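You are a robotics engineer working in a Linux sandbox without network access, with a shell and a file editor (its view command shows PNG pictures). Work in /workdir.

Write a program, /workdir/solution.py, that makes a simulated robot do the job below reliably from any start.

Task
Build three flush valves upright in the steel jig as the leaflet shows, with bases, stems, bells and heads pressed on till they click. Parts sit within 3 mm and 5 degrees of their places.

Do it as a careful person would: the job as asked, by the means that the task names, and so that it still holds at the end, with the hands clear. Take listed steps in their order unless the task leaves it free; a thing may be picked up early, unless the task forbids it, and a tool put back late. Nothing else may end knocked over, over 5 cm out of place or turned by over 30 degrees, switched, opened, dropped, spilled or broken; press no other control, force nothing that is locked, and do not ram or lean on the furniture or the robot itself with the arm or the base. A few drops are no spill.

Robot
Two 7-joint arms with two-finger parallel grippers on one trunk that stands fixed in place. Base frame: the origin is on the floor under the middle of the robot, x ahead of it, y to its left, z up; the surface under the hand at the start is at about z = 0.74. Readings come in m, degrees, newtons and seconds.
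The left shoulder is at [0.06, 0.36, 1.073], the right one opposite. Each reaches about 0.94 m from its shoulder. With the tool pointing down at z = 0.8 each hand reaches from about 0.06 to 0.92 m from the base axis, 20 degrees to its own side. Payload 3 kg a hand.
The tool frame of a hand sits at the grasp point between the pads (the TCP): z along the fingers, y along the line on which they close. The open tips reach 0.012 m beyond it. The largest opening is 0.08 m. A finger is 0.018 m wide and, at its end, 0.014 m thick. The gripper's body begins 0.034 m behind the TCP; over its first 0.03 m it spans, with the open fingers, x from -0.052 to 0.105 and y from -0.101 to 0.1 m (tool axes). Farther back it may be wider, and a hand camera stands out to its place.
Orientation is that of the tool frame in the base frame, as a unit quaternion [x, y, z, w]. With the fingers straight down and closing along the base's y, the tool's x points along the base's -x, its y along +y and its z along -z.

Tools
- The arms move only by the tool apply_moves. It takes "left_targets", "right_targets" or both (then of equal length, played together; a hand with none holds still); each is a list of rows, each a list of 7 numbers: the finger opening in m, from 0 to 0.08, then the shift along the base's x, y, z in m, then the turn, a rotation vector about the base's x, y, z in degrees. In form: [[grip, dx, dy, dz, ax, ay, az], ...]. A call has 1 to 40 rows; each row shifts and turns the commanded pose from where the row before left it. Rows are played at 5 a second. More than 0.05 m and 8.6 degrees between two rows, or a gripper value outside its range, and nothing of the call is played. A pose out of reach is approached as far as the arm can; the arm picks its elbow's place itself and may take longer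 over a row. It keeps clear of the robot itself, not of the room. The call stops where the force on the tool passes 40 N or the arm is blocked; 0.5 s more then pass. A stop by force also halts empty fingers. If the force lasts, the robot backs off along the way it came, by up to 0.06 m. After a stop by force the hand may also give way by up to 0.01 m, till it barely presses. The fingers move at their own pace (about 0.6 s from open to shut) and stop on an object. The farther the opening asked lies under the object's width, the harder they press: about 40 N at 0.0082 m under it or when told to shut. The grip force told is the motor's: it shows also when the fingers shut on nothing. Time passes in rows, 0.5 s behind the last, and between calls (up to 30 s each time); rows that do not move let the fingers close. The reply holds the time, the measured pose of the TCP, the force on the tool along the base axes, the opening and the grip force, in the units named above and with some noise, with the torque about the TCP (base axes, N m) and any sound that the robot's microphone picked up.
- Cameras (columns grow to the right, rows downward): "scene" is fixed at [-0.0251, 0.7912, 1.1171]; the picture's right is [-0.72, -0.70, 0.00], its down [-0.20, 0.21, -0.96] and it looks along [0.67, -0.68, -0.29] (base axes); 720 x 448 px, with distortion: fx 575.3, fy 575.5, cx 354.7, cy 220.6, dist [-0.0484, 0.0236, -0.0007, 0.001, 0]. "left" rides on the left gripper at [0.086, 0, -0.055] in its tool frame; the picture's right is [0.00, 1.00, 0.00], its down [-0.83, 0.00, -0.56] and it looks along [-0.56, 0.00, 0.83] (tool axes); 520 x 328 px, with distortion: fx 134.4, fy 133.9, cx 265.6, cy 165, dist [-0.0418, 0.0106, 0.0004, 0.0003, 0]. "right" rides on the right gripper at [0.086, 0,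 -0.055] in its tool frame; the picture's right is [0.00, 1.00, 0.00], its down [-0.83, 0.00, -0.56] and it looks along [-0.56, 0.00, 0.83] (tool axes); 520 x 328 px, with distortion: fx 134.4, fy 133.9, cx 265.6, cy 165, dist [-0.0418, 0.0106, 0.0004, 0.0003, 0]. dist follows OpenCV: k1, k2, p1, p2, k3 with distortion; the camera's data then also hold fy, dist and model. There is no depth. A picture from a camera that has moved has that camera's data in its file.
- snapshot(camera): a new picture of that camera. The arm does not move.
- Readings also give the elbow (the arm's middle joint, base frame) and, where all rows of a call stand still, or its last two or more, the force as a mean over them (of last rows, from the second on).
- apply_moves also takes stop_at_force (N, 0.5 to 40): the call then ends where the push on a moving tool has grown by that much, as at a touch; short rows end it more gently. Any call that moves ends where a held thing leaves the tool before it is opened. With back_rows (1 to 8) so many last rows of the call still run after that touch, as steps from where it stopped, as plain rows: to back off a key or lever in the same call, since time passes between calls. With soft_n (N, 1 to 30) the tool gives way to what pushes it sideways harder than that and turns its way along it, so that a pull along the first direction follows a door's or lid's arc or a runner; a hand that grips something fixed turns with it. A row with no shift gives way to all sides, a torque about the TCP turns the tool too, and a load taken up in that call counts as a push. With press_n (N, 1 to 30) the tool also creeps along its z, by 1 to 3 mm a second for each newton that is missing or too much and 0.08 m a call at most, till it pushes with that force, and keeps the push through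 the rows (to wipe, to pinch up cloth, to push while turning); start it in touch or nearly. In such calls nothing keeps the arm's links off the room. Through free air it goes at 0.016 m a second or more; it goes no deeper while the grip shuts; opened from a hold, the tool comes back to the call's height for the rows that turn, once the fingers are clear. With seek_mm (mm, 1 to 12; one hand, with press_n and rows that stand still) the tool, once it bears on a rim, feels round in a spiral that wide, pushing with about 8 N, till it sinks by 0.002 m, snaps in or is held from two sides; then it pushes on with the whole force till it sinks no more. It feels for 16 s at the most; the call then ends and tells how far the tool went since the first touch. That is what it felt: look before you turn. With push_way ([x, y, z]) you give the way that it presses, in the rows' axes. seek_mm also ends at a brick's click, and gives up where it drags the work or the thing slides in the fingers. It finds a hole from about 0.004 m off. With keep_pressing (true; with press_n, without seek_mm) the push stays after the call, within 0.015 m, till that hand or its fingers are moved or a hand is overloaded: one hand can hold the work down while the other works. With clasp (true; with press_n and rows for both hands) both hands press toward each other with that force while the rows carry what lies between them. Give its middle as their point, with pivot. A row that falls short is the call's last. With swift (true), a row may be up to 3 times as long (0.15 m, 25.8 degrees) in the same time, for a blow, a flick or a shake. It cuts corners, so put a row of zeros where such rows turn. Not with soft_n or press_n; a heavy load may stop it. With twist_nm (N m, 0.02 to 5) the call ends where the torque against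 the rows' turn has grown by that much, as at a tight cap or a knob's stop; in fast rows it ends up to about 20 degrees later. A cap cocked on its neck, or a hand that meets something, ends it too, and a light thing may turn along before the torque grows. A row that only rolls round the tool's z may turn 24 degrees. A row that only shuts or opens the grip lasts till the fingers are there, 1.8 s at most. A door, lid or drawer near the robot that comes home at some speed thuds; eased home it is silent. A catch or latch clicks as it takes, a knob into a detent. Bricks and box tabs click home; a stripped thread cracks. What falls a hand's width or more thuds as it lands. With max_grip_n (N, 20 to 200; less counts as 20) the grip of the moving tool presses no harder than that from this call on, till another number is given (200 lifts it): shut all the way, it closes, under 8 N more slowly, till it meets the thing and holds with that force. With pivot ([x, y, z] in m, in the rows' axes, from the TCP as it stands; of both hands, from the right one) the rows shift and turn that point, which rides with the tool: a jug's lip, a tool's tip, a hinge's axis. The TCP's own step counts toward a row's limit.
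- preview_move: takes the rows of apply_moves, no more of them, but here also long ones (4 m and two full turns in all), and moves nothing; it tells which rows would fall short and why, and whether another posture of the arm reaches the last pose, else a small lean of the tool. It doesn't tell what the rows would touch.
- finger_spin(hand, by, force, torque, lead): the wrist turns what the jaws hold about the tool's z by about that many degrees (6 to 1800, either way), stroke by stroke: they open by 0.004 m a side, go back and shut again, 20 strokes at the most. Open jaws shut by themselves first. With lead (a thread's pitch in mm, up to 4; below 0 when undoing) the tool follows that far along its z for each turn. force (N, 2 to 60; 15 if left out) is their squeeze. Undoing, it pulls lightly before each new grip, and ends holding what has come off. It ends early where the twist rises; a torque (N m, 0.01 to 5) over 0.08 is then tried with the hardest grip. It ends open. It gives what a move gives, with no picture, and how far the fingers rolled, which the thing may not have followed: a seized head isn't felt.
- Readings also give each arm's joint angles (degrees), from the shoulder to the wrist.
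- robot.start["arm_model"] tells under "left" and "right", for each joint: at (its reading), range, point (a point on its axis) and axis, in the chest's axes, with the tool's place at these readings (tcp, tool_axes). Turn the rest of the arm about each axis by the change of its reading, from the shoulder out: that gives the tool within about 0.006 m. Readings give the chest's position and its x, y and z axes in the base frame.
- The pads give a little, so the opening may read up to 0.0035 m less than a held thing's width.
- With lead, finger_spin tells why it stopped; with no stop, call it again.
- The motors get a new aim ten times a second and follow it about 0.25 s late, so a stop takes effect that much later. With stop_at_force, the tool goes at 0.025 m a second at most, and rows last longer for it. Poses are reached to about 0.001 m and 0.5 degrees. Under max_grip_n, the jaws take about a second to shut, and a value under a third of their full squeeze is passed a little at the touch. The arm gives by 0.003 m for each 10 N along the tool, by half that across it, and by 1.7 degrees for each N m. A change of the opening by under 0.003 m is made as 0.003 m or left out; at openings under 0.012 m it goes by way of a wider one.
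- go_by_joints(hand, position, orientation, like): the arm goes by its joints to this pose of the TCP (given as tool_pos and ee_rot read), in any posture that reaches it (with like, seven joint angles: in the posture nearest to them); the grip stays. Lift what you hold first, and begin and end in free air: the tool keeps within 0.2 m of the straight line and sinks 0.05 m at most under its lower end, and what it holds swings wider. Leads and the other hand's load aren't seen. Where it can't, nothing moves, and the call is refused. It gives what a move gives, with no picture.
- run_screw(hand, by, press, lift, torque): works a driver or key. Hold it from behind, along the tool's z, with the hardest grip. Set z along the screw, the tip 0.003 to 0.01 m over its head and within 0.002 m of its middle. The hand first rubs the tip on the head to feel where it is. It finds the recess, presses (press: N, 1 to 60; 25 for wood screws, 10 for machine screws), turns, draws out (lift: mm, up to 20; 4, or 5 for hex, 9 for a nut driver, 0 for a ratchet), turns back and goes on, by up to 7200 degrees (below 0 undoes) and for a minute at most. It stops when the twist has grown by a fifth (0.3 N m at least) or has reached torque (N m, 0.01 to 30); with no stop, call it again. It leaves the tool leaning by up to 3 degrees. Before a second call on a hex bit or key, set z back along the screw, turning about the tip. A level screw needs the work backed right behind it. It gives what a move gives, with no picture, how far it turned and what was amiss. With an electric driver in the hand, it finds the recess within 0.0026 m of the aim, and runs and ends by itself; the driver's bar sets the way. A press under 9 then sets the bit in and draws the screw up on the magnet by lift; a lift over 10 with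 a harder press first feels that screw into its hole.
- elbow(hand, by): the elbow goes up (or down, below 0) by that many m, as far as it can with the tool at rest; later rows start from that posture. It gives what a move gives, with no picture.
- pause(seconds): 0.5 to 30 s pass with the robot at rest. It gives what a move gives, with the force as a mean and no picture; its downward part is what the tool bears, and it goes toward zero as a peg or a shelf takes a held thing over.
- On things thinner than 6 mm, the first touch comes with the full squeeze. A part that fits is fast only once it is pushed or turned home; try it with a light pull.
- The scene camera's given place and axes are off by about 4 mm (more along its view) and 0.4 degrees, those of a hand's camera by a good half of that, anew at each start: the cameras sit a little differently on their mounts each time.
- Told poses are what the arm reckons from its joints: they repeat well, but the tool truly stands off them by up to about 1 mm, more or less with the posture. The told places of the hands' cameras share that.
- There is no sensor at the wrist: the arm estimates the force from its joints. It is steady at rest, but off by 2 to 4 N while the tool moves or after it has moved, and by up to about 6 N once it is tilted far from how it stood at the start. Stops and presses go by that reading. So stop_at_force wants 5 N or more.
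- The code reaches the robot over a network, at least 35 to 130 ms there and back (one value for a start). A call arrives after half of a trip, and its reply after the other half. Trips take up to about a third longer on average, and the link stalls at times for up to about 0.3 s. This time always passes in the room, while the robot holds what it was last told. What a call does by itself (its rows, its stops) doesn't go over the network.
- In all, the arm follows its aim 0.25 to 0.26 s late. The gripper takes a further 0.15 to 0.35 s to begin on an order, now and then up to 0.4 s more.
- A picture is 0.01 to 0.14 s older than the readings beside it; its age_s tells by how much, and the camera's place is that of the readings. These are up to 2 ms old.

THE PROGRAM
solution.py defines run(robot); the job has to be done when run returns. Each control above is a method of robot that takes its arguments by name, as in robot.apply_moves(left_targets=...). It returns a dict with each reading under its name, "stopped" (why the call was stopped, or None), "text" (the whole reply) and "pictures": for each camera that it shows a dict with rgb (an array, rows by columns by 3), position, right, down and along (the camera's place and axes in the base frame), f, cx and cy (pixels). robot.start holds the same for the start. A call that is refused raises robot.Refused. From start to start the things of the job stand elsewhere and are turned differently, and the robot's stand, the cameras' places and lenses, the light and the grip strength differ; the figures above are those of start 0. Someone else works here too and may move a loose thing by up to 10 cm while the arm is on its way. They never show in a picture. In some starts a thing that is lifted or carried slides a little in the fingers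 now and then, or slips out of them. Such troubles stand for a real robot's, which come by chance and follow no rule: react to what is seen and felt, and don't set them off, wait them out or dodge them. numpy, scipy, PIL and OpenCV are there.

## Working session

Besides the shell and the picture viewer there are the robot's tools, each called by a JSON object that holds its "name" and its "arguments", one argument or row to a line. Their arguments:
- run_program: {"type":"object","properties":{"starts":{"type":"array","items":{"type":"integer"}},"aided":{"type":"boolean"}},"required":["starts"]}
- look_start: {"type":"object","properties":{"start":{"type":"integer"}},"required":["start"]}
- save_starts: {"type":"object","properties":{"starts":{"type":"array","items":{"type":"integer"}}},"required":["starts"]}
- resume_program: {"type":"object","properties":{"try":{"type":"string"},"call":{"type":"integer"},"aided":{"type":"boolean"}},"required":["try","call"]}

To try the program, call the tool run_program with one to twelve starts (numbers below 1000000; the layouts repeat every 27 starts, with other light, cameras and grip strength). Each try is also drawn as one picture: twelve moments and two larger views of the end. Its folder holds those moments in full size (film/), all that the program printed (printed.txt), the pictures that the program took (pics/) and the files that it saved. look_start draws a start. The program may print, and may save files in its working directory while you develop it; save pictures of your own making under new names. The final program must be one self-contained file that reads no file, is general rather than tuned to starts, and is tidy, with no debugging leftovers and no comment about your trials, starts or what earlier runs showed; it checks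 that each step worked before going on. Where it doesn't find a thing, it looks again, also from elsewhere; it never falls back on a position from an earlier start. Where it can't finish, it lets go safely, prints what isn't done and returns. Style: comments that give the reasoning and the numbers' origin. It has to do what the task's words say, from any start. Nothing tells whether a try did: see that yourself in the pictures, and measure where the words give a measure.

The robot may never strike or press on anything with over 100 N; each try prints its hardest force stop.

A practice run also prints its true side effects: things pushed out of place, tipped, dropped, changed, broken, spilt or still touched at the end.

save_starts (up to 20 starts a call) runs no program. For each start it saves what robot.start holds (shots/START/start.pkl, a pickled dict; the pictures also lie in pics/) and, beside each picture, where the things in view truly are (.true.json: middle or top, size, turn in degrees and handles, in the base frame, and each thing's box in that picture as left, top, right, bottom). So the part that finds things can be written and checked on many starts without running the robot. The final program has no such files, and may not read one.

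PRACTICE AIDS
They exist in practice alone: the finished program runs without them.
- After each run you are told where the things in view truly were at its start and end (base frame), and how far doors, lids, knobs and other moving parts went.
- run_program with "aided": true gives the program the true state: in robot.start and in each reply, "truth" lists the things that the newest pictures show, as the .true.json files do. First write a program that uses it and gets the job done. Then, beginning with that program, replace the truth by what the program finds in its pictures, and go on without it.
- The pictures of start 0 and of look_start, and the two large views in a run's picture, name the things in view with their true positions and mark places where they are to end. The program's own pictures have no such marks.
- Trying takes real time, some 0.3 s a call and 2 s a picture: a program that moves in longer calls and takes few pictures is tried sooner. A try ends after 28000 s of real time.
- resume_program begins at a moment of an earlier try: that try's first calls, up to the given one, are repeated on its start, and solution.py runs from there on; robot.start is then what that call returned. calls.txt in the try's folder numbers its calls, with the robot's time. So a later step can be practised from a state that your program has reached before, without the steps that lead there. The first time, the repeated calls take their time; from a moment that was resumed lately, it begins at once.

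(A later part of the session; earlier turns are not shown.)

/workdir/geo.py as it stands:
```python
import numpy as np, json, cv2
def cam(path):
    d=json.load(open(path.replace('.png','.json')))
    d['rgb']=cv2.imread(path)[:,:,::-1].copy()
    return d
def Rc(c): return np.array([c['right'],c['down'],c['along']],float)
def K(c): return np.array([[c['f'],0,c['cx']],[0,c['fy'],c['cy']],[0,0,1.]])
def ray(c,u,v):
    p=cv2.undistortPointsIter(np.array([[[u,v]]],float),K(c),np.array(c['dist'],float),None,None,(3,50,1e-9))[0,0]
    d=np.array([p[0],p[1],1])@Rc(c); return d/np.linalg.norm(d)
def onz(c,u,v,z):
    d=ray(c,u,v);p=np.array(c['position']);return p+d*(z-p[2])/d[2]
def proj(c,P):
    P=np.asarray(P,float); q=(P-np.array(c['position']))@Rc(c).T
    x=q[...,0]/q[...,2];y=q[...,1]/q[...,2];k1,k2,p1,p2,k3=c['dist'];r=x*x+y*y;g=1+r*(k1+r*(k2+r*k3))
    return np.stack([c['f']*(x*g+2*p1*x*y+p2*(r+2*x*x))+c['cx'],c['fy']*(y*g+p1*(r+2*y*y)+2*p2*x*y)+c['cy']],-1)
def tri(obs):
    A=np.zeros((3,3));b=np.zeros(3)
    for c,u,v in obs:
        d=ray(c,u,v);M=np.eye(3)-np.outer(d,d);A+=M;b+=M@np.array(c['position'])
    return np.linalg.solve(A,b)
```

{"name": "run_program", "arguments": {
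  "starts": [9,10,11,12,13,14,15,16,17],
  "aided": true
}}

```text
start 9: the program ran to its end; ended at 85 s after 66 calls; force stops 0; side effects: none; picture: runs/008_start9/film.png
truly, at the start (base frame, m): outlet washer middle [0.519, 0.286, 0.759], turned -91.0 degrees; disc seal middle [0.621, 0.285, 0.76], turned -91.0 degrees; outlet washer middle [0.517, 0.189, 0.759], turned -91.0 degrees; disc seal middle [0.619, 0.188, 0.76], turned -91.0 degrees; outlet washer middle [0.516, 0.092, 0.759], turned -91.0 degrees; disc seal middle [0.618, 0.091, 0.76], turned -91.0 degrees; outlet base middle [0.727, 0.283, 0.787], turned -91.0 degrees; overflow stem middle [0.728, -0.368, 0.866], turned -91.0 degrees; valve bell middle [0.616, -0.367, 0.805], turned -91.0 degrees; lifting head middle [0.485, -0.32, 0.76], turned 84.0 degrees; outlet base middle [0.725, 0.186, 0.787], turned -66.0 degrees; overflow stem middle [0.922, -0.452, 0.763], turned -73.0 degrees; valve bell middle [0.615, -0.464, 0.805], turned -51.0 degrees; lifting head middle [0.488, -0.479, 0.76], turned -29.0 degrees; outlet base middle [0.724, 0.089, 0.787], turned -41.0 degrees; overflow stem middle [0.669, -0.68, 0.765], turned 140.0 degrees
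truly, at the end (base frame, m): outlet washer middle [0.519, 0.286, 0.759], turned -91.0 degrees; disc seal middle [0.621, 0.285, 0.76], turned -91.0 degrees; outlet washer middle [0.517, 0.189, 0.759], turned -91.0 degrees; disc seal middle [0.619, 0.188, 0.76], turned -91.0 degrees; outlet washer middle [0.516, 0.092, 0.759], turned -91.0 degrees; disc seal middle [0.618, 0.091, 0.76], turned -91.0 degrees; outlet base middle [0.727, 0.283, 0.787], turned -91.0 degrees; overflow stem middle [0.728, -0.368, 0.866], turned -91.0 degrees; valve bell middle [0.616, -0.367, 0.805], turned -91.0 degrees; lifting head middle [0.485, -0.32, 0.76], turned 84.0 degrees; outlet base middle [0.725, 0.186, 0.787], turned -66.0 degrees; overflow stem middle [0.922, -0.452, 0.763], turned -73.0 degrees; valve bell middle [0.615, -0.464, 0.805], turned -51.0 degrees; lifting head middle [0.488, -0.479, 0.76], turned -29.0 degrees; outlet base middle [0.724, 0.089, 0.787], turned -41.0 degrees; overflow stem middle [0.669, -0.68, 0.765], turned 140.0 degrees

start 10: the program ran to its end; ended at 81 s after 66 calls; force stops 0; side effects: none; picture: runs/008_start10/film.png
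truly, at the start (base frame, m): outlet washer middle [0.509, 0.421, 0.759], turned -85.0 degrees; disc seal middle [0.61, 0.429, 0.76], turned -85.0 degrees; outlet washer middle [0.516, 0.324, 0.759], turned -85.0 degrees; disc seal middle [0.618, 0.332, 0.76], turned -85.0 degrees; outlet washer middle [0.524, 0.228, 0.759], turned -85.0 degrees; disc seal middle [0.626, 0.236, 0.76], turned -85.0 degrees; outlet base middle [0.716, 0.437, 0.787], turned -85.0 degrees; overflow stem middle [0.731, -0.213, 0.866], turned -90.0 degrees; valve bell middle [0.619, -0.213, 0.805], turned -90.0 degrees; lifting head middle [0.488, -0.079, 0.754], turned 167.0 degrees; outlet base middle [0.724, 0.341, 0.787], turned -60.0 degrees; overflow stem middle [0.856, -0.405, 0.78], turned 1.0 degrees; valve bell middle [0.619, -0.31, 0.805], turned -50.0 degrees; lifting head middle [0.447, -0.386, 0.758], turned -52.0 degrees; outlet base middle [0.731, 0.244, 0.787], turned -35.0 degrees; overflow stem middle [0.813, -0.312, 0.764], turned 167.0 degrees
truly, at the end (base frame, m): outlet washer middle [0.509, 0.421, 0.759], turned -85.0 degrees; disc seal middle [0.61, 0.429, 0.76], turned -85.0 degrees; outlet washer middle [0.516, 0.324, 0.759], turned -85.0 degrees; disc seal middle [0.618, 0.332, 0.76], turned -85.0 degrees; outlet washer middle [0.524, 0.228, 0.759], turned -85.0 degrees; disc seal middle [0.626, 0.236, 0.76], turned -85.0 degrees; outlet base middle [0.716, 0.437, 0.787], turned -85.0 degrees; overflow stem middle [0.731, -0.213, 0.866], turned -90.0 degrees; valve bell middle [0.619, -0.213, 0.805], turned -90.0 degrees; lifting head middle [0.488, -0.079, 0.754], turned 167.0 degrees; outlet base middle [0.724, 0.341, 0.787], turned -60.0 degrees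; overflow stem middle [0.854, -0.405, 0.78], turned -1.0 degrees; valve bell middle [0.619, -0.31, 0.805], turned -50.0 degrees; lifting head middle [0.447, -0.386, 0.758], turned -52.0 degrees; outlet base middle [0.731, 0.244, 0.787], turned -35.0 degrees; overflow stem middle [0.813, -0.312, 0.764], turned 167.0 degrees

start 11: the program ran to its end; ended at 79 s after 66 calls; force stops 0; side effects: none; picture: runs/008_start11/film.png
truly, at the start (base frame, m): outlet washer middle [0.41, 0.423, 0.759], turned -87.0 degrees; disc seal middle [0.512, 0.429, 0.76], turned -87.0 degrees; outlet washer middle [0.416, 0.326, 0.759], turned -87.0 degrees; disc seal middle [0.518, 0.332, 0.76], turned -87.0 degrees; outlet washer middle [0.422, 0.229, 0.759], turned -87.0 degrees; disc seal middle [0.524, 0.235, 0.76], turned -87.0 degrees; outlet base middle [0.618, 0.435, 0.787], turned -87.0 degrees; overflow stem middle [0.631, -0.213, 0.866], turned -90.0 degrees; valve bell middle [0.409, -0.023, 0.776], turned 122.0 degrees; lifting head middle [0.353, -0.216, 0.76], turned 136.0 degrees; outlet base middle [0.624, 0.338, 0.787], turned -62.0 degrees; overflow stem middle [0.732, -0.3, 0.764], turned 72.0 degrees; valve bell middle [0.519, -0.31, 0.805], turned -50.0 degrees; lifting head middle [0.338, -0.387, 0.756], turned 111.0 degrees; outlet base middle [0.629, 0.241, 0.787], turned -37.0 degrees; overflow stem middle [0.645, -0.463, 0.767], turned -106.0 degrees
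truly, at the end (base frame, m): outlet washer middle [0.41, 0.423, 0.759], turned -87.0 degrees; disc seal middle [0.512, 0.429, 0.76], turned -87.0 degrees; outlet washer middle [0.416, 0.326, 0.759], turned -87.0 degrees; disc seal middle [0.518, 0.332, 0.76], turned -87.0 degrees; outlet washer middle [0.422, 0.229, 0.759], turned -87.0 degrees; disc seal middle [0.524, 0.235, 0.76], turned -87.0 degrees; outlet base middle [0.618, 0.435, 0.787], turned -87.0 degrees; overflow stem middle [0.631, -0.213, 0.866], turned -90.0 degrees; valve bell middle [0.409, -0.023, 0.776], turned 122.0 degrees; lifting head middle [0.353, -0.216, 0.76], turned 136.0 degrees; outlet base middle [0.624, 0.338, 0.787], turned -62.0 degrees; overflow stem middle [0.732, -0.3, 0.764], turned 72.0 degrees; valve bell middle [0.519, -0.31, 0.805], turned -50.0 degrees; lifting head middle [0.338, -0.387, 0.756], turned 111.0 degrees; outlet base middle [0.629, 0.241, 0.787], turned -37.0 degrees; overflow stem middle [0.645, -0.463, 0.767], turned -106.0 degrees

start 12: the program ran to its end; ended at 78 s after 66 calls; force stops 0; side effects: none; picture: runs/008_start12/film.png
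truly, at the start (base frame, m): outlet washer middle [0.513, 0.428, 0.759], turned -89.0 degrees; disc seal middle [0.615, 0.429, 0.76], turned -89.0 degrees; outlet washer middle [0.514, 0.331, 0.759], turned -89.0 degrees; disc seal middle [0.616, 0.332, 0.76], turned -89.0 degrees; outlet washer middle [0.515, 0.234, 0.759], turned -89.0 degrees; disc seal middle [0.617, 0.235, 0.76], turned -89.0 degrees; outlet base middle [0.721, 0.43, 0.787], turned -89.0 degrees; overflow stem middle [0.741, -0.226, 0.866], turned -89.0 degrees; valve bell middle [0.473, -0.048, 0.776], turned 140.0 degrees; lifting head middle [0.461, -0.26, 0.76], turned -119.0 degrees; outlet base middle [0.722, 0.333, 0.787], turned -64.0 degrees; overflow stem middle [0.839, -0.283, 0.765], turned 88.0 degrees; valve bell middle [0.63, -0.325, 0.805], turned -49.0 degrees; lifting head middle [0.52, -0.333, 0.76], turned -89.0 degrees; outlet base middle [0.723, 0.236, 0.787], turned -39.0 degrees; overflow stem middle [0.6, -0.539, 0.764], turned 143.0 degrees
truly, at the end (base frame, m): outlet washer middle [0.513, 0.428, 0.759], turned -89.0 degrees; disc seal middle [0.615, 0.429, 0.76], turned -89.0 degrees; outlet washer middle [0.514, 0.331, 0.759], turned -89.0 degrees; disc seal middle [0.616, 0.332, 0.76], turned -89.0 degrees; outlet washer middle [0.515, 0.234, 0.759], turned -89.0 degrees; disc seal middle [0.617, 0.235, 0.76], turned -89.0 degrees; outlet base middle [0.721, 0.43, 0.787], turned -89.0 degrees; overflow stem middle [0.741, -0.226, 0.866], turned -89.0 degrees; valve bell middle [0.473, -0.048, 0.776], turned 140.0 degrees; lifting head middle [0.461, -0.26, 0.76], turned -119.0 degrees; outlet base middle [0.722, 0.333, 0.787], turned -64.0 degrees;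 overflow stem middle [0.839, -0.283, 0.765], turned 88.0 degrees; valve bell middle [0.63, -0.325, 0.805], turned -49.0 degrees; lifting head middle [0.52, -0.333, 0.76], turned -89.0 degrees; outlet base middle [0.723, 0.236, 0.787], turned -39.0 degrees; overflow stem middle [0.6, -0.539, 0.764], turned 143.0 degrees

start 13: the program ran to its end; ended at 80 s after 66 calls; force stops 0; side effects: none; picture: runs/008_start13/film.png
truly, at the start (base frame, m): outlet washer middle [0.567, 0.427, 0.759], turned -90.0 degrees; disc seal middle [0.669, 0.427, 0.76], turned -90.0 degrees; outlet washer middle [0.567, 0.33, 0.759], turned -90.0 degrees; disc seal middle [0.669, 0.33, 0.76], turned -90.0 degrees; outlet washer middle [0.567, 0.233, 0.759], turned -90.0 degrees; disc seal middle [0.669, 0.233, 0.76], turned -90.0 degrees; outlet base middle [0.775, 0.427, 0.787], turned -90.0 degrees; overflow stem middle [0.781, -0.213, 0.866], turned -90.0 degrees; valve bell middle [0.669, -0.213, 0.805], turned -90.0 degrees; lifting head middle [0.543, -0.092, 0.754], turned -106.0 degrees; outlet base middle [0.775, 0.33, 0.787], turned -65.0 degrees; overflow stem middle [0.864, -0.304, 0.765], turned 155.0 degrees; valve bell middle [0.669, -0.31, 0.805], turned -50.0 degrees; lifting head middle [0.548, -0.33, 0.76], turned -51.0 degrees; outlet base middle [0.775, 0.233, 0.787], turned -40.0 degrees; overflow stem middle [0.981, -0.424, 0.764], turned 121.0 degrees
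truly, at the end (base frame, m): outlet washer middle [0.567, 0.427, 0.759], turned -90.0 degrees; disc seal middle [0.669, 0.427, 0.76], turned -90.0 degrees; outlet washer middle [0.567, 0.33, 0.759], turned -90.0 degrees; disc seal middle [0.669, 0.33, 0.76], turned -90.0 degrees; outlet washer middle [0.567, 0.233, 0.759], turned -90.0 degrees; disc seal middle [0.669, 0.233, 0.76], turned -90.0 degrees; outlet base middle [0.775, 0.427, 0.787], turned -90.0 degrees; overflow stem middle [0.781, -0.213, 0.866], turned -90.0 degrees; valve bell middle [0.669, -0.213, 0.805], turned -90.0 degrees; lifting head middle [0.543, -0.092, 0.754], turned -106.0 degrees; outlet base middle [0.775, 0.33, 0.787], turned -65.0 degrees; overflow stem middle [0.864, -0.304, 0.765], turned 155.0 degrees; valve bell middle [0.669, -0.31, 0.805], turned -50.0 degrees; lifting head middle [0.548, -0.33, 0.76], turned -51.0 degrees; outlet base middle [0.775, 0.233, 0.787], turned -40.0 degrees; overflow stem middle [0.981, -0.424, 0.764], turned 121.0 degrees

start 14: the program ran to its end; ended at 80 s after 66 calls; force stops 0; side effects: none; picture: runs/008_start14/film.png
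truly, at the start (base frame, m): outlet washer middle [0.517, 0.327, 0.759], turned -90.0 degrees; disc seal middle [0.619, 0.327, 0.76], turned -90.0 degrees; outlet washer middle [0.517, 0.23, 0.759], turned -90.0 degrees; disc seal middle [0.619, 0.23, 0.76], turned -90.0 degrees; outlet washer middle [0.517, 0.133, 0.759], turned -90.0 degrees; disc seal middle [0.619, 0.133, 0.76], turned -90.0 degrees; outlet base middle [0.725, 0.327, 0.787], turned -90.0 degrees; overflow stem middle [0.817, -0.435, 0.765], turned -163.0 degrees; valve bell middle [0.51, -0.177, 0.776], turned 60.0 degrees; lifting head middle [0.491, -0.101, 0.754], turned 81.0 degrees; outlet base middle [0.725, 0.23, 0.787], turned -65.0 degrees; overflow stem middle [0.731, -0.41, 0.866], turned -90.0 degrees; valve bell middle [0.619, -0.41, 0.805], turned -50.0 degrees; lifting head middle [0.449, -0.407, 0.759], turned -76.0 degrees; outlet base middle [0.725, 0.133, 0.787], turned -40.0 degrees; overflow stem middle [0.77, -0.564, 0.763], turned -72.0 degrees
truly, at the end (base frame, m): outlet washer middle [0.517, 0.327, 0.759], turned -90.0 degrees; disc seal middle [0.619, 0.327, 0.76], turned -90.0 degrees; outlet washer middle [0.517, 0.23, 0.759], turned -90.0 degrees; disc seal middle [0.619, 0.23, 0.76], turned -90.0 degrees; outlet washer middle [0.517, 0.133, 0.759], turned -90.0 degrees; disc seal middle [0.619, 0.133, 0.76], turned -90.0 degrees; outlet base middle [0.725, 0.327, 0.787], turned -90.0 degrees; overflow stem middle [0.817, -0.435, 0.765], turned -163.0 degrees; valve bell middle [0.51, -0.177, 0.776], turned 60.0 degrees; lifting head middle [0.491, -0.101, 0.754], turned 81.0 degrees; outlet base middle [0.725, 0.23, 0.787], turned -65.0 degrees; overflow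 stem middle [0.731, -0.41, 0.866], turned -90.0 degrees; valve bell middle [0.619, -0.41, 0.805], turned -50.0 degrees; lifting head middle [0.449, -0.407, 0.759], turned -76.0 degrees; outlet base middle [0.725, 0.133, 0.787], turned -40.0 degrees; overflow stem middle [0.77, -0.564, 0.763], turned -72.0 degrees

start 15: the program ran to its end; ended at 80 s after 66 calls; force stops 0; side effects: none; picture: runs/008_start15/film.png
truly, at the start (base frame, m): outlet washer middle [0.617, 0.477, 0.759], turned -90.0 degrees; disc seal middle [0.719, 0.477, 0.76], turned -90.0 degrees; outlet washer middle [0.617, 0.38, 0.759], turned -90.0 degrees; disc seal middle [0.719, 0.38, 0.76], turned -90.0 degrees; outlet washer middle [0.617, 0.283, 0.759], turned -90.0 degrees; disc seal middle [0.719, 0.283, 0.76], turned -90.0 degrees; outlet base middle [0.825, 0.477, 0.787], turned -90.0 degrees; overflow stem middle [0.831, -0.163, 0.866], turned -90.0 degrees; valve bell middle [0.719, -0.163, 0.805], turned -90.0 degrees; lifting head middle [0.583, -0.02, 0.754], turned -170.0 degrees; outlet base middle [0.825, 0.38, 0.787], turned -65.0 degrees; overflow stem middle [0.934, -0.203, 0.764], turned 68.0 degrees; valve bell middle [0.719, -0.26, 0.805], turned -50.0 degrees; lifting head middle [0.609, -0.266, 0.76], turned -90.0 degrees; outlet base middle [0.825, 0.283, 0.787], turned -40.0 degrees; overflow stem middle [0.879, -0.398, 0.763], turned -153.0 degrees
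truly, at the end (base frame, m): outlet washer middle [0.617, 0.477, 0.759], turned -90.0 degrees; disc seal middle [0.719, 0.477, 0.76], turned -90.0 degrees; outlet washer middle [0.617, 0.38, 0.759], turned -90.0 degrees; disc seal middle [0.719, 0.38, 0.76], turned -90.0 degrees; outlet washer middle [0.617, 0.283, 0.759], turned -90.0 degrees; disc seal middle [0.719, 0.283, 0.76], turned -90.0 degrees; outlet base middle [0.825, 0.477, 0.787], turned -90.0 degrees; overflow stem middle [0.831, -0.163, 0.866], turned -90.0 degrees; valve bell middle [0.719, -0.163, 0.805], turned -90.0 degrees; lifting head middle [0.583, -0.02, 0.754], turned -170.0 degrees; outlet base middle [0.825, 0.38, 0.787], turned -65.0 degrees; overflow stem middle [0.934, -0.203, 0.764], turned 68.0 degrees; valve bell middle [0.719, -0.26, 0.805], turned -50.0 degrees; lifting head middle [0.609, -0.266, 0.76], turned -90.0 degrees; outlet base middle [0.825, 0.283, 0.787], turned -40.0 degrees; overflow stem middle [0.879, -0.398, 0.763], turned -153.0 degrees

start 16: the program ran to its end; ended at 78 s after 66 calls; force stops 0; side effects: none; picture: runs/008_start16/film.png
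truly, at the start (base frame, m): outlet washer middle [0.417, 0.377, 0.759], turned -90.0 degrees; disc seal middle [0.519, 0.377, 0.76], turned -90.0 degrees; outlet washer middle [0.417, 0.28, 0.759], turned -90.0 degrees; disc seal middle [0.519, 0.28, 0.76], turned -90.0 degrees; outlet washer middle [0.417, 0.183, 0.759], turned -90.0 degrees; disc seal middle [0.519, 0.183, 0.76], turned -90.0 degrees; outlet base middle [0.625, 0.377, 0.787], turned -90.0 degrees; overflow stem middle [0.631, -0.263, 0.866], turned -90.0 degrees; valve bell middle [0.519, -0.263, 0.805], turned -90.0 degrees; lifting head middle [0.357, -0.235, 0.76], turned 154.0 degrees; outlet base middle [0.625, 0.28, 0.787], turned -65.0 degrees; overflow stem middle [0.706, -0.342, 0.765], turned 166.0 degrees; valve bell middle [0.519, -0.36, 0.805], turned -50.0 degrees; lifting head middle [0.38, -0.356, 0.76], turned 56.0 degrees; outlet base middle [0.625, 0.183, 0.787], turned -40.0 degrees; overflow stem middle [0.68, -0.485, 0.763], turned -156.0 degrees
truly, at the end (base frame, m): outlet washer middle [0.417, 0.377, 0.759], turned -90.0 degrees; disc seal middle [0.519, 0.377, 0.76], turned -90.0 degrees; outlet washer middle [0.417, 0.28, 0.759], turned -90.0 degrees; disc seal middle [0.519, 0.28, 0.76], turned -90.0 degrees; outlet washer middle [0.417, 0.183, 0.759], turned -90.0 degrees; disc seal middle [0.519, 0.183, 0.76], turned -90.0 degrees; outlet base middle [0.625, 0.377, 0.787], turned -90.0 degrees; overflow stem middle [0.631, -0.263, 0.866], turned -90.0 degrees; valve bell middle [0.519, -0.263, 0.805], turned -90.0 degrees; lifting head middle [0.357, -0.235, 0.76], turned 154.0 degrees; outlet base middle [0.625, 0.28, 0.787], turned -65.0 degrees; overflow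 stem middle [0.706, -0.342, 0.765], turned 166.0 degrees; valve bell middle [0.519, -0.36, 0.805], turned -50.0 degrees; lifting head middle [0.38, -0.356, 0.76], turned 56.0 degrees; outlet base middle [0.625, 0.183, 0.787], turned -40.0 degrees; overflow stem middle [0.68, -0.485, 0.763], turned -156.0 degrees

start 17: the program ran to its end; ended at 81 s after 66 calls; force stops 0; side effects: none; picture: runs/008_start17/film.png
truly, at the start (base frame, m): outlet washer middle [0.616, 0.28, 0.759], turned -88.0 degrees; disc seal middle [0.718, 0.284, 0.76], turned -88.0 degrees; outlet washer middle [0.62, 0.183, 0.759], turned -88.0 degrees; disc seal middle [0.722, 0.187, 0.76], turned -88.0 degrees; outlet washer middle [0.624, 0.086, 0.759], turned -88.0 degrees; disc seal middle [0.726, 0.09, 0.76], turned -88.0 degrees; outlet base middle [0.824, 0.288, 0.787], turned -88.0 degrees; overflow stem middle [0.831, -0.363, 0.866], turned -90.0 degrees; valve bell middle [0.719, -0.363, 0.805], turned -90.0 degrees; lifting head middle [0.626, -0.358, 0.76], turned 100.0 degrees; outlet base middle [0.828, 0.191, 0.787], turned -63.0 degrees; overflow stem middle [0.831, -0.46, 0.866], turned -90.0 degrees; valve bell middle [0.719, -0.46, 0.805], turned -50.0 degrees; lifting head middle [0.535, -0.452, 0.757], turned 130.0 degrees; outlet base middle [0.832, 0.094, 0.787], turned -38.0 degrees; overflow stem middle [0.869, -0.577, 0.767], turned 131.0 degrees
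truly, at the end (base frame, m): outlet washer middle [0.616, 0.28, 0.759], turned -88.0 degrees; disc seal middle [0.718, 0.284, 0.76], turned -88.0 degrees; outlet washer middle [0.62, 0.183, 0.759], turned -88.0 degrees; disc seal middle [0.722, 0.187, 0.76], turned -88.0 degrees; outlet washer middle [0.624, 0.086, 0.759], turned -88.0 degrees; disc seal middle [0.726, 0.09, 0.76], turned -88.0 degrees; outlet base middle [0.824, 0.288, 0.787], turned -88.0 degrees; overflow stem middle [0.831, -0.363, 0.866], turned -90.0 degrees; valve bell middle [0.719, -0.363, 0.805], turned -90.0 degrees; lifting head middle [0.626, -0.358, 0.76], turned 100.0 degrees; outlet base middle [0.828, 0.191, 0.787], turned -63.0 degrees; overflow stem middle [0.831, -0.46, 0.866], turned -90.0 degrees; valve bell middle [0.719, -0.46, 0.805], turned -50.0 degrees; lifting head middle [0.535, -0.452, 0.757], turned 130.0 degrees; outlet base middle [0.832, 0.094, 0.787], turned -38.0 degrees; overflow stem middle [0.869, -0.577, 0.767], turned 131.0 degrees
```

{"name": "run_program", "arguments": {
  "starts": [18,19,20,21,22,23,24,25,26],
  "aided": true
}}

```text
start 18: the program ran to its end; ended at 83 s after 66 calls; force stops 0; side effects: none; picture: runs/009_start18/film.png
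truly, at the start (base frame, m): outlet washer middle [0.567, 0.427, 0.759], turned -90.0 degrees; disc seal middle [0.669, 0.427, 0.76], turned -90.0 degrees; outlet washer middle [0.567, 0.33, 0.759], turned -90.0 degrees; disc seal middle [0.669, 0.33, 0.76], turned -90.0 degrees; outlet washer middle [0.567, 0.233, 0.759], turned -90.0 degrees; disc seal middle [0.669, 0.233, 0.76], turned -90.0 degrees; outlet base middle [0.775, 0.427, 0.787], turned -90.0 degrees; overflow stem middle [0.781, -0.213, 0.866], turned -90.0 degrees; valve bell middle [0.669, -0.213, 0.805], turned -90.0 degrees; lifting head middle [0.578, -0.066, 0.754], turned 136.0 degrees; outlet base middle [0.775, 0.33, 0.787], turned -65.0 degrees; overflow stem middle [0.876, -0.322, 0.766], turned 48.0 degrees; valve bell middle [0.669, -0.31, 0.805], turned -50.0 degrees; lifting head middle [0.503, -0.201, 0.759], turned -13.0 degrees; outlet base middle [0.775, 0.233, 0.787], turned -40.0 degrees; overflow stem middle [0.787, -0.448, 0.763], turned -33.0 degrees
truly, at the end (base frame, m): outlet washer middle [0.567, 0.427, 0.759], turned -90.0 degrees; disc seal middle [0.669, 0.427, 0.76], turned -90.0 degrees; outlet washer middle [0.567, 0.33, 0.759], turned -90.0 degrees; disc seal middle [0.669, 0.33, 0.76], turned -90.0 degrees; outlet washer middle [0.567, 0.233, 0.759], turned -90.0 degrees; disc seal middle [0.669, 0.233, 0.76], turned -90.0 degrees; outlet base middle [0.775, 0.427, 0.787], turned -90.0 degrees; overflow stem middle [0.781, -0.213, 0.866], turned -90.0 degrees; valve bell middle [0.669, -0.213, 0.805], turned -90.0 degrees; lifting head middle [0.578, -0.066, 0.754], turned 136.0 degrees; outlet base middle [0.775, 0.33, 0.787], turned -65.0 degrees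; overflow stem middle [0.876, -0.322, 0.766], turned 48.0 degrees; valve bell middle [0.669, -0.31, 0.805], turned -50.0 degrees; lifting head middle [0.503, -0.201, 0.759], turned -13.0 degrees; outlet base middle [0.775, 0.233, 0.787], turned -40.0 degrees; overflow stem middle [0.787, -0.448, 0.763], turned -33.0 degrees

start 19: the program ran to its end; ended at 79 s after 66 calls; force stops 0; side effects: none; picture: runs/009_start19/film.png
truly, at the start (base frame, m): outlet washer middle [0.567, 0.477, 0.759], turned -90.0 degrees; disc seal middle [0.669, 0.477, 0.76], turned -90.0 degrees; outlet washer middle [0.567, 0.38, 0.759], turned -90.0 degrees; disc seal middle [0.669, 0.38, 0.76], turned -90.0 degrees; outlet washer middle [0.567, 0.283, 0.759], turned -90.0 degrees; disc seal middle [0.669, 0.283, 0.76], turned -90.0 degrees; outlet base middle [0.775, 0.477, 0.787], turned -90.0 degrees; overflow stem middle [0.866, -0.202, 0.764], turned 102.0 degrees; valve bell middle [0.669, -0.163, 0.805], turned -90.0 degrees; lifting head middle [0.515, -0.009, 0.754], turned 78.0 degrees; outlet base middle [0.775, 0.38, 0.787], turned -65.0 degrees; overflow stem middle [0.808, -0.302, 0.764], turned -67.0 degrees; valve bell middle [0.669, -0.26, 0.805], turned -50.0 degrees; lifting head middle [0.487, -0.251, 0.756], turned 105.0 degrees; outlet base middle [0.775, 0.283, 0.787], turned -40.0 degrees; overflow stem middle [0.837, -0.414, 0.764], turned -86.0 degrees
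truly, at the end (base frame, m): outlet washer middle [0.567, 0.477, 0.759], turned -90.0 degrees; disc seal middle [0.669, 0.477, 0.76], turned -90.0 degrees; outlet washer middle [0.567, 0.38, 0.759], turned -90.0 degrees; disc seal middle [0.669, 0.38, 0.76], turned -90.0 degrees; outlet washer middle [0.567, 0.283, 0.759], turned -90.0 degrees; disc seal middle [0.669, 0.283, 0.76], turned -90.0 degrees; outlet base middle [0.775, 0.477, 0.787], turned -90.0 degrees; overflow stem middle [0.866, -0.202, 0.764], turned 102.0 degrees; valve bell middle [0.669, -0.163, 0.805], turned -90.0 degrees; lifting head middle [0.515, -0.009, 0.754], turned 78.0 degrees; outlet base middle [0.775, 0.38, 0.787], turned -65.0 degrees; overflow stem middle [0.808, -0.302, 0.764], turned -67.0 degrees; valve bell middle [0.669, -0.26, 0.805], turned -50.0 degrees; lifting head middle [0.487, -0.251, 0.756], turned 105.0 degrees; outlet base middle [0.775, 0.283, 0.787], turned -40.0 degrees; overflow stem middle [0.837, -0.414, 0.764], turned -86.0 degrees

start 20: the program ran to its end; ended at 83 s after 66 calls; force stops 0; side effects: none; picture: runs/009_start20/film.png
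truly, at the start (base frame, m): outlet washer middle [0.467, 0.277, 0.759], turned -90.0 degrees; disc seal middle [0.569, 0.277, 0.76], turned -90.0 degrees; outlet washer middle [0.467, 0.18, 0.759], turned -90.0 degrees; disc seal middle [0.569, 0.18, 0.76], turned -90.0 degrees; outlet washer middle [0.467, 0.083, 0.759], turned -90.0 degrees; disc seal middle [0.569, 0.083, 0.76], turned -90.0 degrees; outlet base middle [0.675, 0.277, 0.787], turned -90.0 degrees; overflow stem middle [0.681, -0.363, 0.866], turned -90.0 degrees; valve bell middle [0.437, -0.236, 0.776], turned -132.0 degrees; lifting head middle [0.516, -0.36, 0.76], turned 25.0 degrees; outlet base middle [0.675, 0.18, 0.787], turned -65.0 degrees; overflow stem middle [0.842, -0.444, 0.764], turned -93.0 degrees; valve bell middle [0.638, -0.5, 0.805], turned 40.0 degrees; lifting head middle [0.459, -0.466, 0.76], turned -90.0 degrees; outlet base middle [0.675, 0.083, 0.787], turned -40.0 degrees; overflow stem middle [0.822, -0.595, 0.764], turned 85.0 degrees
truly, at the end (base frame, m): outlet washer middle [0.467, 0.277, 0.759], turned -90.0 degrees; disc seal middle [0.569, 0.277, 0.76], turned -90.0 degrees; outlet washer middle [0.467, 0.18, 0.759], turned -90.0 degrees; disc seal middle [0.569, 0.18, 0.76], turned -90.0 degrees; outlet washer middle [0.467, 0.083, 0.759], turned -90.0 degrees; disc seal middle [0.569, 0.083, 0.76], turned -90.0 degrees; outlet base middle [0.675, 0.277, 0.787], turned -90.0 degrees; overflow stem middle [0.681, -0.363, 0.866], turned -90.0 degrees; valve bell middle [0.437, -0.236, 0.776], turned -132.0 degrees; lifting head middle [0.516, -0.36, 0.76], turned 25.0 degrees; outlet base middle [0.675, 0.18, 0.787], turned -65.0 degrees; overflow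 stem middle [0.842, -0.444, 0.764], turned -93.0 degrees; valve bell middle [0.638, -0.5, 0.805], turned 40.0 degrees; lifting head middle [0.459, -0.466, 0.76], turned -90.0 degrees; outlet base middle [0.675, 0.083, 0.787], turned -40.0 degrees; overflow stem middle [0.822, -0.595, 0.764], turned 85.0 degrees

start 21: the program ran to its end; ended at 82 s after 66 calls; force stops 0; side effects: none; picture: runs/009_start21/film.png
truly, at the start (base frame, m): outlet washer middle [0.467, 0.327, 0.759], turned -90.0 degrees; disc seal middle [0.569, 0.327, 0.76], turned -90.0 degrees; outlet washer middle [0.467, 0.23, 0.759], turned -90.0 degrees; disc seal middle [0.569, 0.23, 0.76], turned -90.0 degrees; outlet washer middle [0.467, 0.133, 0.759], turned -90.0 degrees; disc seal middle [0.569, 0.133, 0.76], turned -90.0 degrees; outlet base middle [0.675, 0.327, 0.787], turned -90.0 degrees; overflow stem middle [0.681, -0.313, 0.866], turned -90.0 degrees; valve bell middle [0.443, -0.259, 0.779], turned -116.0 degrees; lifting head middle [0.455, -0.139, 0.754], turned 130.0 degrees; outlet base middle [0.675, 0.23, 0.787], turned -65.0 degrees; overflow stem middle [0.758, -0.382, 0.765], turned -167.0 degrees; valve bell middle [0.522, -0.409, 0.782], turned 83.0 degrees; lifting head middle [0.405, -0.397, 0.76], turned 158.0 degrees; outlet base middle [0.675, 0.133, 0.787], turned -40.0 degrees; overflow stem middle [0.681, -0.507, 0.866], turned -90.0 degrees
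truly, at the end (base frame, m): outlet washer middle [0.467, 0.327, 0.759], turned -90.0 degrees; disc seal middle [0.569, 0.327, 0.76], turned -90.0 degrees; outlet washer middle [0.467, 0.23, 0.759], turned -90.0 degrees; disc seal middle [0.569, 0.23, 0.76], turned -90.0 degrees; outlet washer middle [0.467, 0.133, 0.759], turned -90.0 degrees; disc seal middle [0.569, 0.133, 0.76], turned -90.0 degrees; outlet base middle [0.675, 0.327, 0.787], turned -90.0 degrees; overflow stem middle [0.681, -0.313, 0.866], turned -90.0 degrees; valve bell middle [0.443, -0.259, 0.779], turned -116.0 degrees; lifting head middle [0.455, -0.139, 0.754], turned 130.0 degrees; outlet base middle [0.675, 0.23, 0.787], turned -65.0 degrees; overflow stem middle [0.758, -0.382, 0.765], turned -167.0 degrees; valve bell middle [0.522, -0.409, 0.782], turned 83.0 degrees; lifting head middle [0.405, -0.397, 0.76], turned 158.0 degrees; outlet base middle [0.675, 0.133, 0.787], turned -40.0 degrees; overflow stem middle [0.681, -0.507, 0.866], turned -90.0 degrees

start 22: the program ran to its end; ended at 80 s after 66 calls; force stops 0; side effects: none; picture: runs/009_start22/film.png
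truly, at the start (base frame, m): outlet washer middle [0.517, 0.477, 0.759], turned -90.0 degrees; disc seal middle [0.619, 0.477, 0.76], turned -90.0 degrees; outlet washer middle [0.517, 0.38, 0.759], turned -90.0 degrees; disc seal middle [0.619, 0.38, 0.76], turned -90.0 degrees; outlet washer middle [0.517, 0.283, 0.759], turned -90.0 degrees; disc seal middle [0.619, 0.283, 0.76], turned -90.0 degrees; outlet base middle [0.725, 0.477, 0.787], turned -90.0 degrees; overflow stem middle [0.731, -0.163, 0.866], turned -90.0 degrees; valve bell middle [0.619, -0.163, 0.805], turned -90.0 degrees; lifting head middle [0.462, -0.19, 0.76], turned -173.0 degrees; outlet base middle [0.725, 0.38, 0.787], turned -65.0 degrees; overflow stem middle [0.767, -0.234, 0.764], turned 85.0 degrees; valve bell middle [0.619, -0.26, 0.805], turned -50.0 degrees; lifting head middle [0.454, -0.256, 0.761], turned 53.0 degrees; outlet base middle [0.725, 0.283, 0.787], turned -40.0 degrees; overflow stem middle [0.724, -0.465, 0.818], turned 46.0 degrees
truly, at the end (base frame, m): outlet washer middle [0.517, 0.477, 0.759], turned -90.0 degrees; disc seal middle [0.619, 0.477, 0.76], turned -90.0 degrees; outlet washer middle [0.517, 0.38, 0.759], turned -90.0 degrees; disc seal middle [0.619, 0.38, 0.76], turned -90.0 degrees; outlet washer middle [0.517, 0.283, 0.759], turned -90.0 degrees; disc seal middle [0.619, 0.283, 0.76], turned -90.0 degrees; outlet base middle [0.725, 0.477, 0.787], turned -90.0 degrees; overflow stem middle [0.731, -0.163, 0.866], turned -90.0 degrees; valve bell middle [0.619, -0.163, 0.805], turned -90.0 degrees; lifting head middle [0.462, -0.19, 0.76], turned -173.0 degrees; outlet base middle [0.725, 0.38, 0.787], turned -65.0 degrees; overflow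 stem middle [0.767, -0.234, 0.764], turned 85.0 degrees; valve bell middle [0.619, -0.26, 0.805], turned -50.0 degrees; lifting head middle [0.454, -0.256, 0.761], turned 53.0 degrees; outlet base middle [0.725, 0.283, 0.787], turned -40.0 degrees; overflow stem middle [0.724, -0.465, 0.818], turned 46.0 degrees

start 23: the program ran to its end; ended at 79 s after 66 calls; force stops 0; side effects: none; picture: runs/009_start23/film.png
truly, at the start (base frame, m): outlet washer middle [0.617, 0.377, 0.759], turned -90.0 degrees; disc seal middle [0.719, 0.377, 0.76], turned -90.0 degrees; outlet washer middle [0.617, 0.28, 0.759], turned -90.0 degrees; disc seal middle [0.719, 0.28, 0.76], turned -90.0 degrees; outlet washer middle [0.617, 0.183, 0.759], turned -90.0 degrees; disc seal middle [0.719, 0.183, 0.76], turned -90.0 degrees; outlet base middle [0.825, 0.377, 0.787], turned -90.0 degrees; overflow stem middle [0.831, -0.263, 0.866], turned -90.0 degrees; valve bell middle [0.719, -0.263, 0.805], turned -90.0 degrees; lifting head middle [0.598, -0.105, 0.754], turned -58.0 degrees; outlet base middle [0.825, 0.28, 0.787], turned -65.0 degrees; overflow stem middle [0.98, -0.279, 0.848], turned 92.0 degrees; valve bell middle [0.719, -0.36, 0.805], turned -50.0 degrees; lifting head middle [0.609, -0.366, 0.76], turned -90.0 degrees; outlet base middle [0.825, 0.183, 0.787], turned -40.0 degrees; overflow stem middle [0.874, -0.515, 0.763], turned -60.0 degrees
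truly, at the end (base frame, m): outlet washer middle [0.617, 0.377, 0.759], turned -90.0 degrees; disc seal middle [0.719, 0.377, 0.76], turned -90.0 degrees; outlet washer middle [0.617, 0.28, 0.759], turned -90.0 degrees; disc seal middle [0.719, 0.28, 0.76], turned -90.0 degrees; outlet washer middle [0.617, 0.183, 0.759], turned -90.0 degrees; disc seal middle [0.719, 0.183, 0.76], turned -90.0 degrees; outlet base middle [0.825, 0.377, 0.787], turned -90.0 degrees; overflow stem middle [0.831, -0.263, 0.866], turned -90.0 degrees; valve bell middle [0.719, -0.263, 0.805], turned -90.0 degrees; lifting head middle [0.598, -0.105, 0.754], turned -58.0 degrees; outlet base middle [0.825, 0.28, 0.787], turned -65.0 degrees; overflow stem middle [0.98, -0.279, 0.848], turned 92.0 degrees; valve bell middle [0.719, -0.36, 0.805], turned -50.0 degrees; lifting head middle [0.609, -0.366, 0.76], turned -90.0 degrees; outlet base middle [0.825, 0.183, 0.787], turned -40.0 degrees; overflow stem middle [0.874, -0.515, 0.763], turned -60.0 degrees

start 24: the program ran to its end; ended at 82 s after 66 calls; force stops 0; side effects: none; picture: runs/009_start24/film.png
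truly, at the start (base frame, m): outlet washer middle [0.567, 0.327, 0.759], turned -90.0 degrees; disc seal middle [0.669, 0.327, 0.76], turned -90.0 degrees; outlet washer middle [0.567, 0.23, 0.759], turned -90.0 degrees; disc seal middle [0.669, 0.23, 0.76], turned -90.0 degrees; outlet washer middle [0.567, 0.133, 0.759], turned -90.0 degrees; disc seal middle [0.669, 0.133, 0.76], turned -90.0 degrees; outlet base middle [0.775, 0.327, 0.787], turned -90.0 degrees; overflow stem middle [0.781, -0.313, 0.866], turned -90.0 degrees; valve bell middle [0.669, -0.313, 0.805], turned -90.0 degrees; lifting head middle [0.561, -0.177, 0.754], turned -68.0 degrees; outlet base middle [0.775, 0.23, 0.787], turned -65.0 degrees; overflow stem middle [0.951, -0.499, 0.764], turned 62.0 degrees; valve bell middle [0.669, -0.41, 0.805], turned -50.0 degrees; lifting head middle [0.559, -0.416, 0.76], turned -90.0 degrees; outlet base middle [0.775, 0.133, 0.787], turned -40.0 degrees; overflow stem middle [0.781, -0.56, 0.764], turned -107.0 degrees
truly, at the end (base frame, m): outlet washer middle [0.567, 0.327, 0.759], turned -90.0 degrees; disc seal middle [0.669, 0.327, 0.76], turned -90.0 degrees; outlet washer middle [0.567, 0.23, 0.759], turned -90.0 degrees; disc seal middle [0.669, 0.23, 0.76], turned -90.0 degrees; outlet washer middle [0.567, 0.133, 0.759], turned -90.0 degrees; disc seal middle [0.669, 0.133, 0.76], turned -90.0 degrees; outlet base middle [0.775, 0.327, 0.787], turned -90.0 degrees; overflow stem middle [0.781, -0.313, 0.866], turned -90.0 degrees; valve bell middle [0.669, -0.313, 0.805], turned -90.0 degrees; lifting head middle [0.561, -0.177, 0.754], turned -68.0 degrees; outlet base middle [0.775, 0.23, 0.787], turned -65.0 degrees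; overflow stem middle [0.951, -0.499, 0.764], turned 62.0 degrees; valve bell middle [0.669, -0.41, 0.805], turned -50.0 degrees; lifting head middle [0.559, -0.416, 0.76], turned -90.0 degrees; outlet base middle [0.775, 0.133, 0.787], turned -40.0 degrees; overflow stem middle [0.781, -0.56, 0.764], turned -107.0 degrees

start 25: the program ran to its end; ended at 79 s after 66 calls; force stops 0; side effects: none; picture: runs/009_start25/film.png
truly, at the start (base frame, m): outlet washer middle [0.517, 0.427, 0.759], turned -90.0 degrees; disc seal middle [0.619, 0.427, 0.76], turned -90.0 degrees; outlet washer middle [0.517, 0.33, 0.759], turned -90.0 degrees; disc seal middle [0.619, 0.33, 0.76], turned -90.0 degrees; outlet washer middle [0.517, 0.233, 0.759], turned -90.0 degrees; disc seal middle [0.619, 0.233, 0.76], turned -90.0 degrees; outlet base middle [0.725, 0.427, 0.787], turned -90.0 degrees; overflow stem middle [0.802, -0.321, 0.765], turned 171.0 degrees; valve bell middle [0.462, -0.151, 0.779], turned -144.0 degrees; lifting head middle [0.455, -0.032, 0.754], turned 147.0 degrees; outlet base middle [0.725, 0.33, 0.787], turned -65.0 degrees; overflow stem middle [0.731, -0.31, 0.866], turned -90.0 degrees; valve bell middle [0.619, -0.31, 0.805], turned -50.0 degrees; lifting head middle [0.445, -0.336, 0.758], turned -64.0 degrees; outlet base middle [0.725, 0.233, 0.787], turned -40.0 degrees; overflow stem middle [0.729, -0.506, 0.851], turned -17.0 degrees
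truly, at the end (base frame, m): outlet washer middle [0.517, 0.427, 0.759], turned -90.0 degrees; disc seal middle [0.619, 0.427, 0.76], turned -90.0 degrees; outlet washer middle [0.517, 0.33, 0.759], turned -90.0 degrees; disc seal middle [0.619, 0.33, 0.76], turned -90.0 degrees; outlet washer middle [0.517, 0.233, 0.759], turned -90.0 degrees; disc seal middle [0.619, 0.233, 0.76], turned -90.0 degrees; outlet base middle [0.725, 0.427, 0.787], turned -90.0 degrees; overflow stem middle [0.802, -0.321, 0.765], turned 171.0 degrees; valve bell middle [0.462, -0.151, 0.779], turned -144.0 degrees; lifting head middle [0.455, -0.032, 0.754], turned 147.0 degrees; outlet base middle [0.725, 0.33, 0.787], turned -65.0 degrees; overflow stem middle [0.731, -0.31, 0.866], turned -90.0 degrees; valve bell middle [0.619, -0.31, 0.805], turned -50.0 degrees; lifting head middle [0.445, -0.336, 0.758], turned -64.0 degrees; outlet base middle [0.725, 0.233, 0.787], turned -40.0 degrees; overflow stem middle [0.729, -0.506, 0.851], turned -17.0 degrees

start 26: the program ran to its end; ended at 81 s after 66 calls; force stops 0; side effects: none; picture: runs/009_start26/film.png
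truly, at the start (base frame, m): outlet washer middle [0.577, 0.436, 0.759], turned -91.0 degrees; disc seal middle [0.679, 0.435, 0.76], turned -91.0 degrees; outlet washer middle [0.576, 0.34, 0.759], turned -91.0 degrees; disc seal middle [0.678, 0.338, 0.76], turned -91.0 degrees; outlet washer middle [0.574, 0.243, 0.759], turned -91.0 degrees; disc seal middle [0.676, 0.241, 0.76], turned -91.0 degrees; outlet base middle [0.864, 0.497, 0.774], turned -70.0 degrees; overflow stem middle [0.934, -0.323, 0.763], turned -14.0 degrees; valve bell middle [0.571, -0.06, 0.776], turned 3.0 degrees; lifting head middle [0.538, -0.215, 0.76], turned 121.0 degrees; outlet base middle [0.784, 0.336, 0.787], turned -66.0 degrees; overflow stem middle [0.927, -0.294, 0.784], turned -54.0 degrees; valve bell middle [0.669, -0.31, 0.805], turned -50.0 degrees; lifting head middle [0.559, -0.316, 0.76], turned -90.0 degrees; outlet base middle [0.782, 0.239, 0.787], turned -41.0 degrees; overflow stem middle [0.781, -0.407, 0.866], turned -90.0 degrees
truly, at the end (base frame, m): outlet washer middle [0.577, 0.436, 0.759], turned -91.0 degrees; disc seal middle [0.679, 0.435, 0.76], turned -91.0 degrees; outlet washer middle [0.576, 0.34, 0.759], turned -91.0 degrees; disc seal middle [0.678, 0.338, 0.76], turned -91.0 degrees; outlet washer middle [0.574, 0.243, 0.759], turned -91.0 degrees; disc seal middle [0.676, 0.241, 0.76], turned -91.0 degrees; outlet base middle [0.864, 0.497, 0.774], turned -70.0 degrees; overflow stem middle [0.934, -0.323, 0.763], turned -14.0 degrees; valve bell middle [0.571, -0.06, 0.776], turned 3.0 degrees; lifting head middle [0.538, -0.215, 0.76], turned 121.0 degrees; outlet base middle [0.784, 0.336, 0.787], turned -66.0 degrees; overflow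 stem middle [0.927, -0.294, 0.784], turned -54.0 degrees; valve bell middle [0.669, -0.31, 0.805], turned -50.0 degrees; lifting head middle [0.559, -0.316, 0.76], turned -90.0 degrees; outlet base middle [0.782, 0.239, 0.787], turned -41.0 degrees; overflow stem middle [0.781, -0.407, 0.866], turned -90.0 degrees
```

```bash
cd /workdir
cat > data.py <<'E'
import pickle,glob
def load(s):
    return pickle.load(open(glob.glob(f'/workdir/runs/00[789]_start{s}/views.pkl')[0],'rb'))
def truth(d):
    t=d['start']['truth']; return t['things'] if isinstance(t,dict) else t
E
cat > ortho.py <<'E'
from geo import *
import data,sys
def ortho(d,z=.76,k=620,xr=(-.3,.55),yr=(-.75,.1)):
    J=d['J'];xs=np.arange(xr[1],xr[0],-1/k)+J[0];ys=np.arange(yr[1],yr[0],-1/k)+J[1]
    P=np.stack(np.broadcast_arrays(xs[:,None],ys[None],z),-1)
    best=np.zeros(P.shape[:2]);out=np.zeros(P.shape[:2]+(3,),np.uint8)
    for c in d['views']:
        if c['position'][2]<1.05: continue
        uv=proj(c,P).astype(np.float32);dep=(P-c['position'])@c['along'];dist=np.linalg.norm(P-c['position'],axis=-1)
        ok=(dep>.4*dist)&(uv[...,0]>2)&(uv[...,0]<517)&(uv[...,1]>2)&(uv[...,1]<200)
        w=ok/dist;m=w>best;out[m]=cv2.remap(c['rgb'],uv[...,0],uv[...,1],cv2.INTER_CUBIC)[m];best[m]=w[m]
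    return out[:,:,::-1].copy()
if __name__=='__main__':
    ims=[]
    for s in sys.argv[1:]:
        im=ortho(data.load(s));cv2.putText(im,s,(3,20),0,.7,(0,255,255),2);ims.append(im)
    cv2.imwrite('v/a.png',np.vstack([np.hstack(ims[i:i+3]) for i in range(0,len(ims),3)]))
E
python3 ortho.py 10 13 22 23 25 26
```

```text
/workdir/ortho.py:9: RuntimeWarning: overflow encountered in cast
  uv=proj(c,P).astype(np.float32);dep=(P-c['position'])@c['along'];dist=np.linalg.norm(P-c['position'],axis=-1)
```

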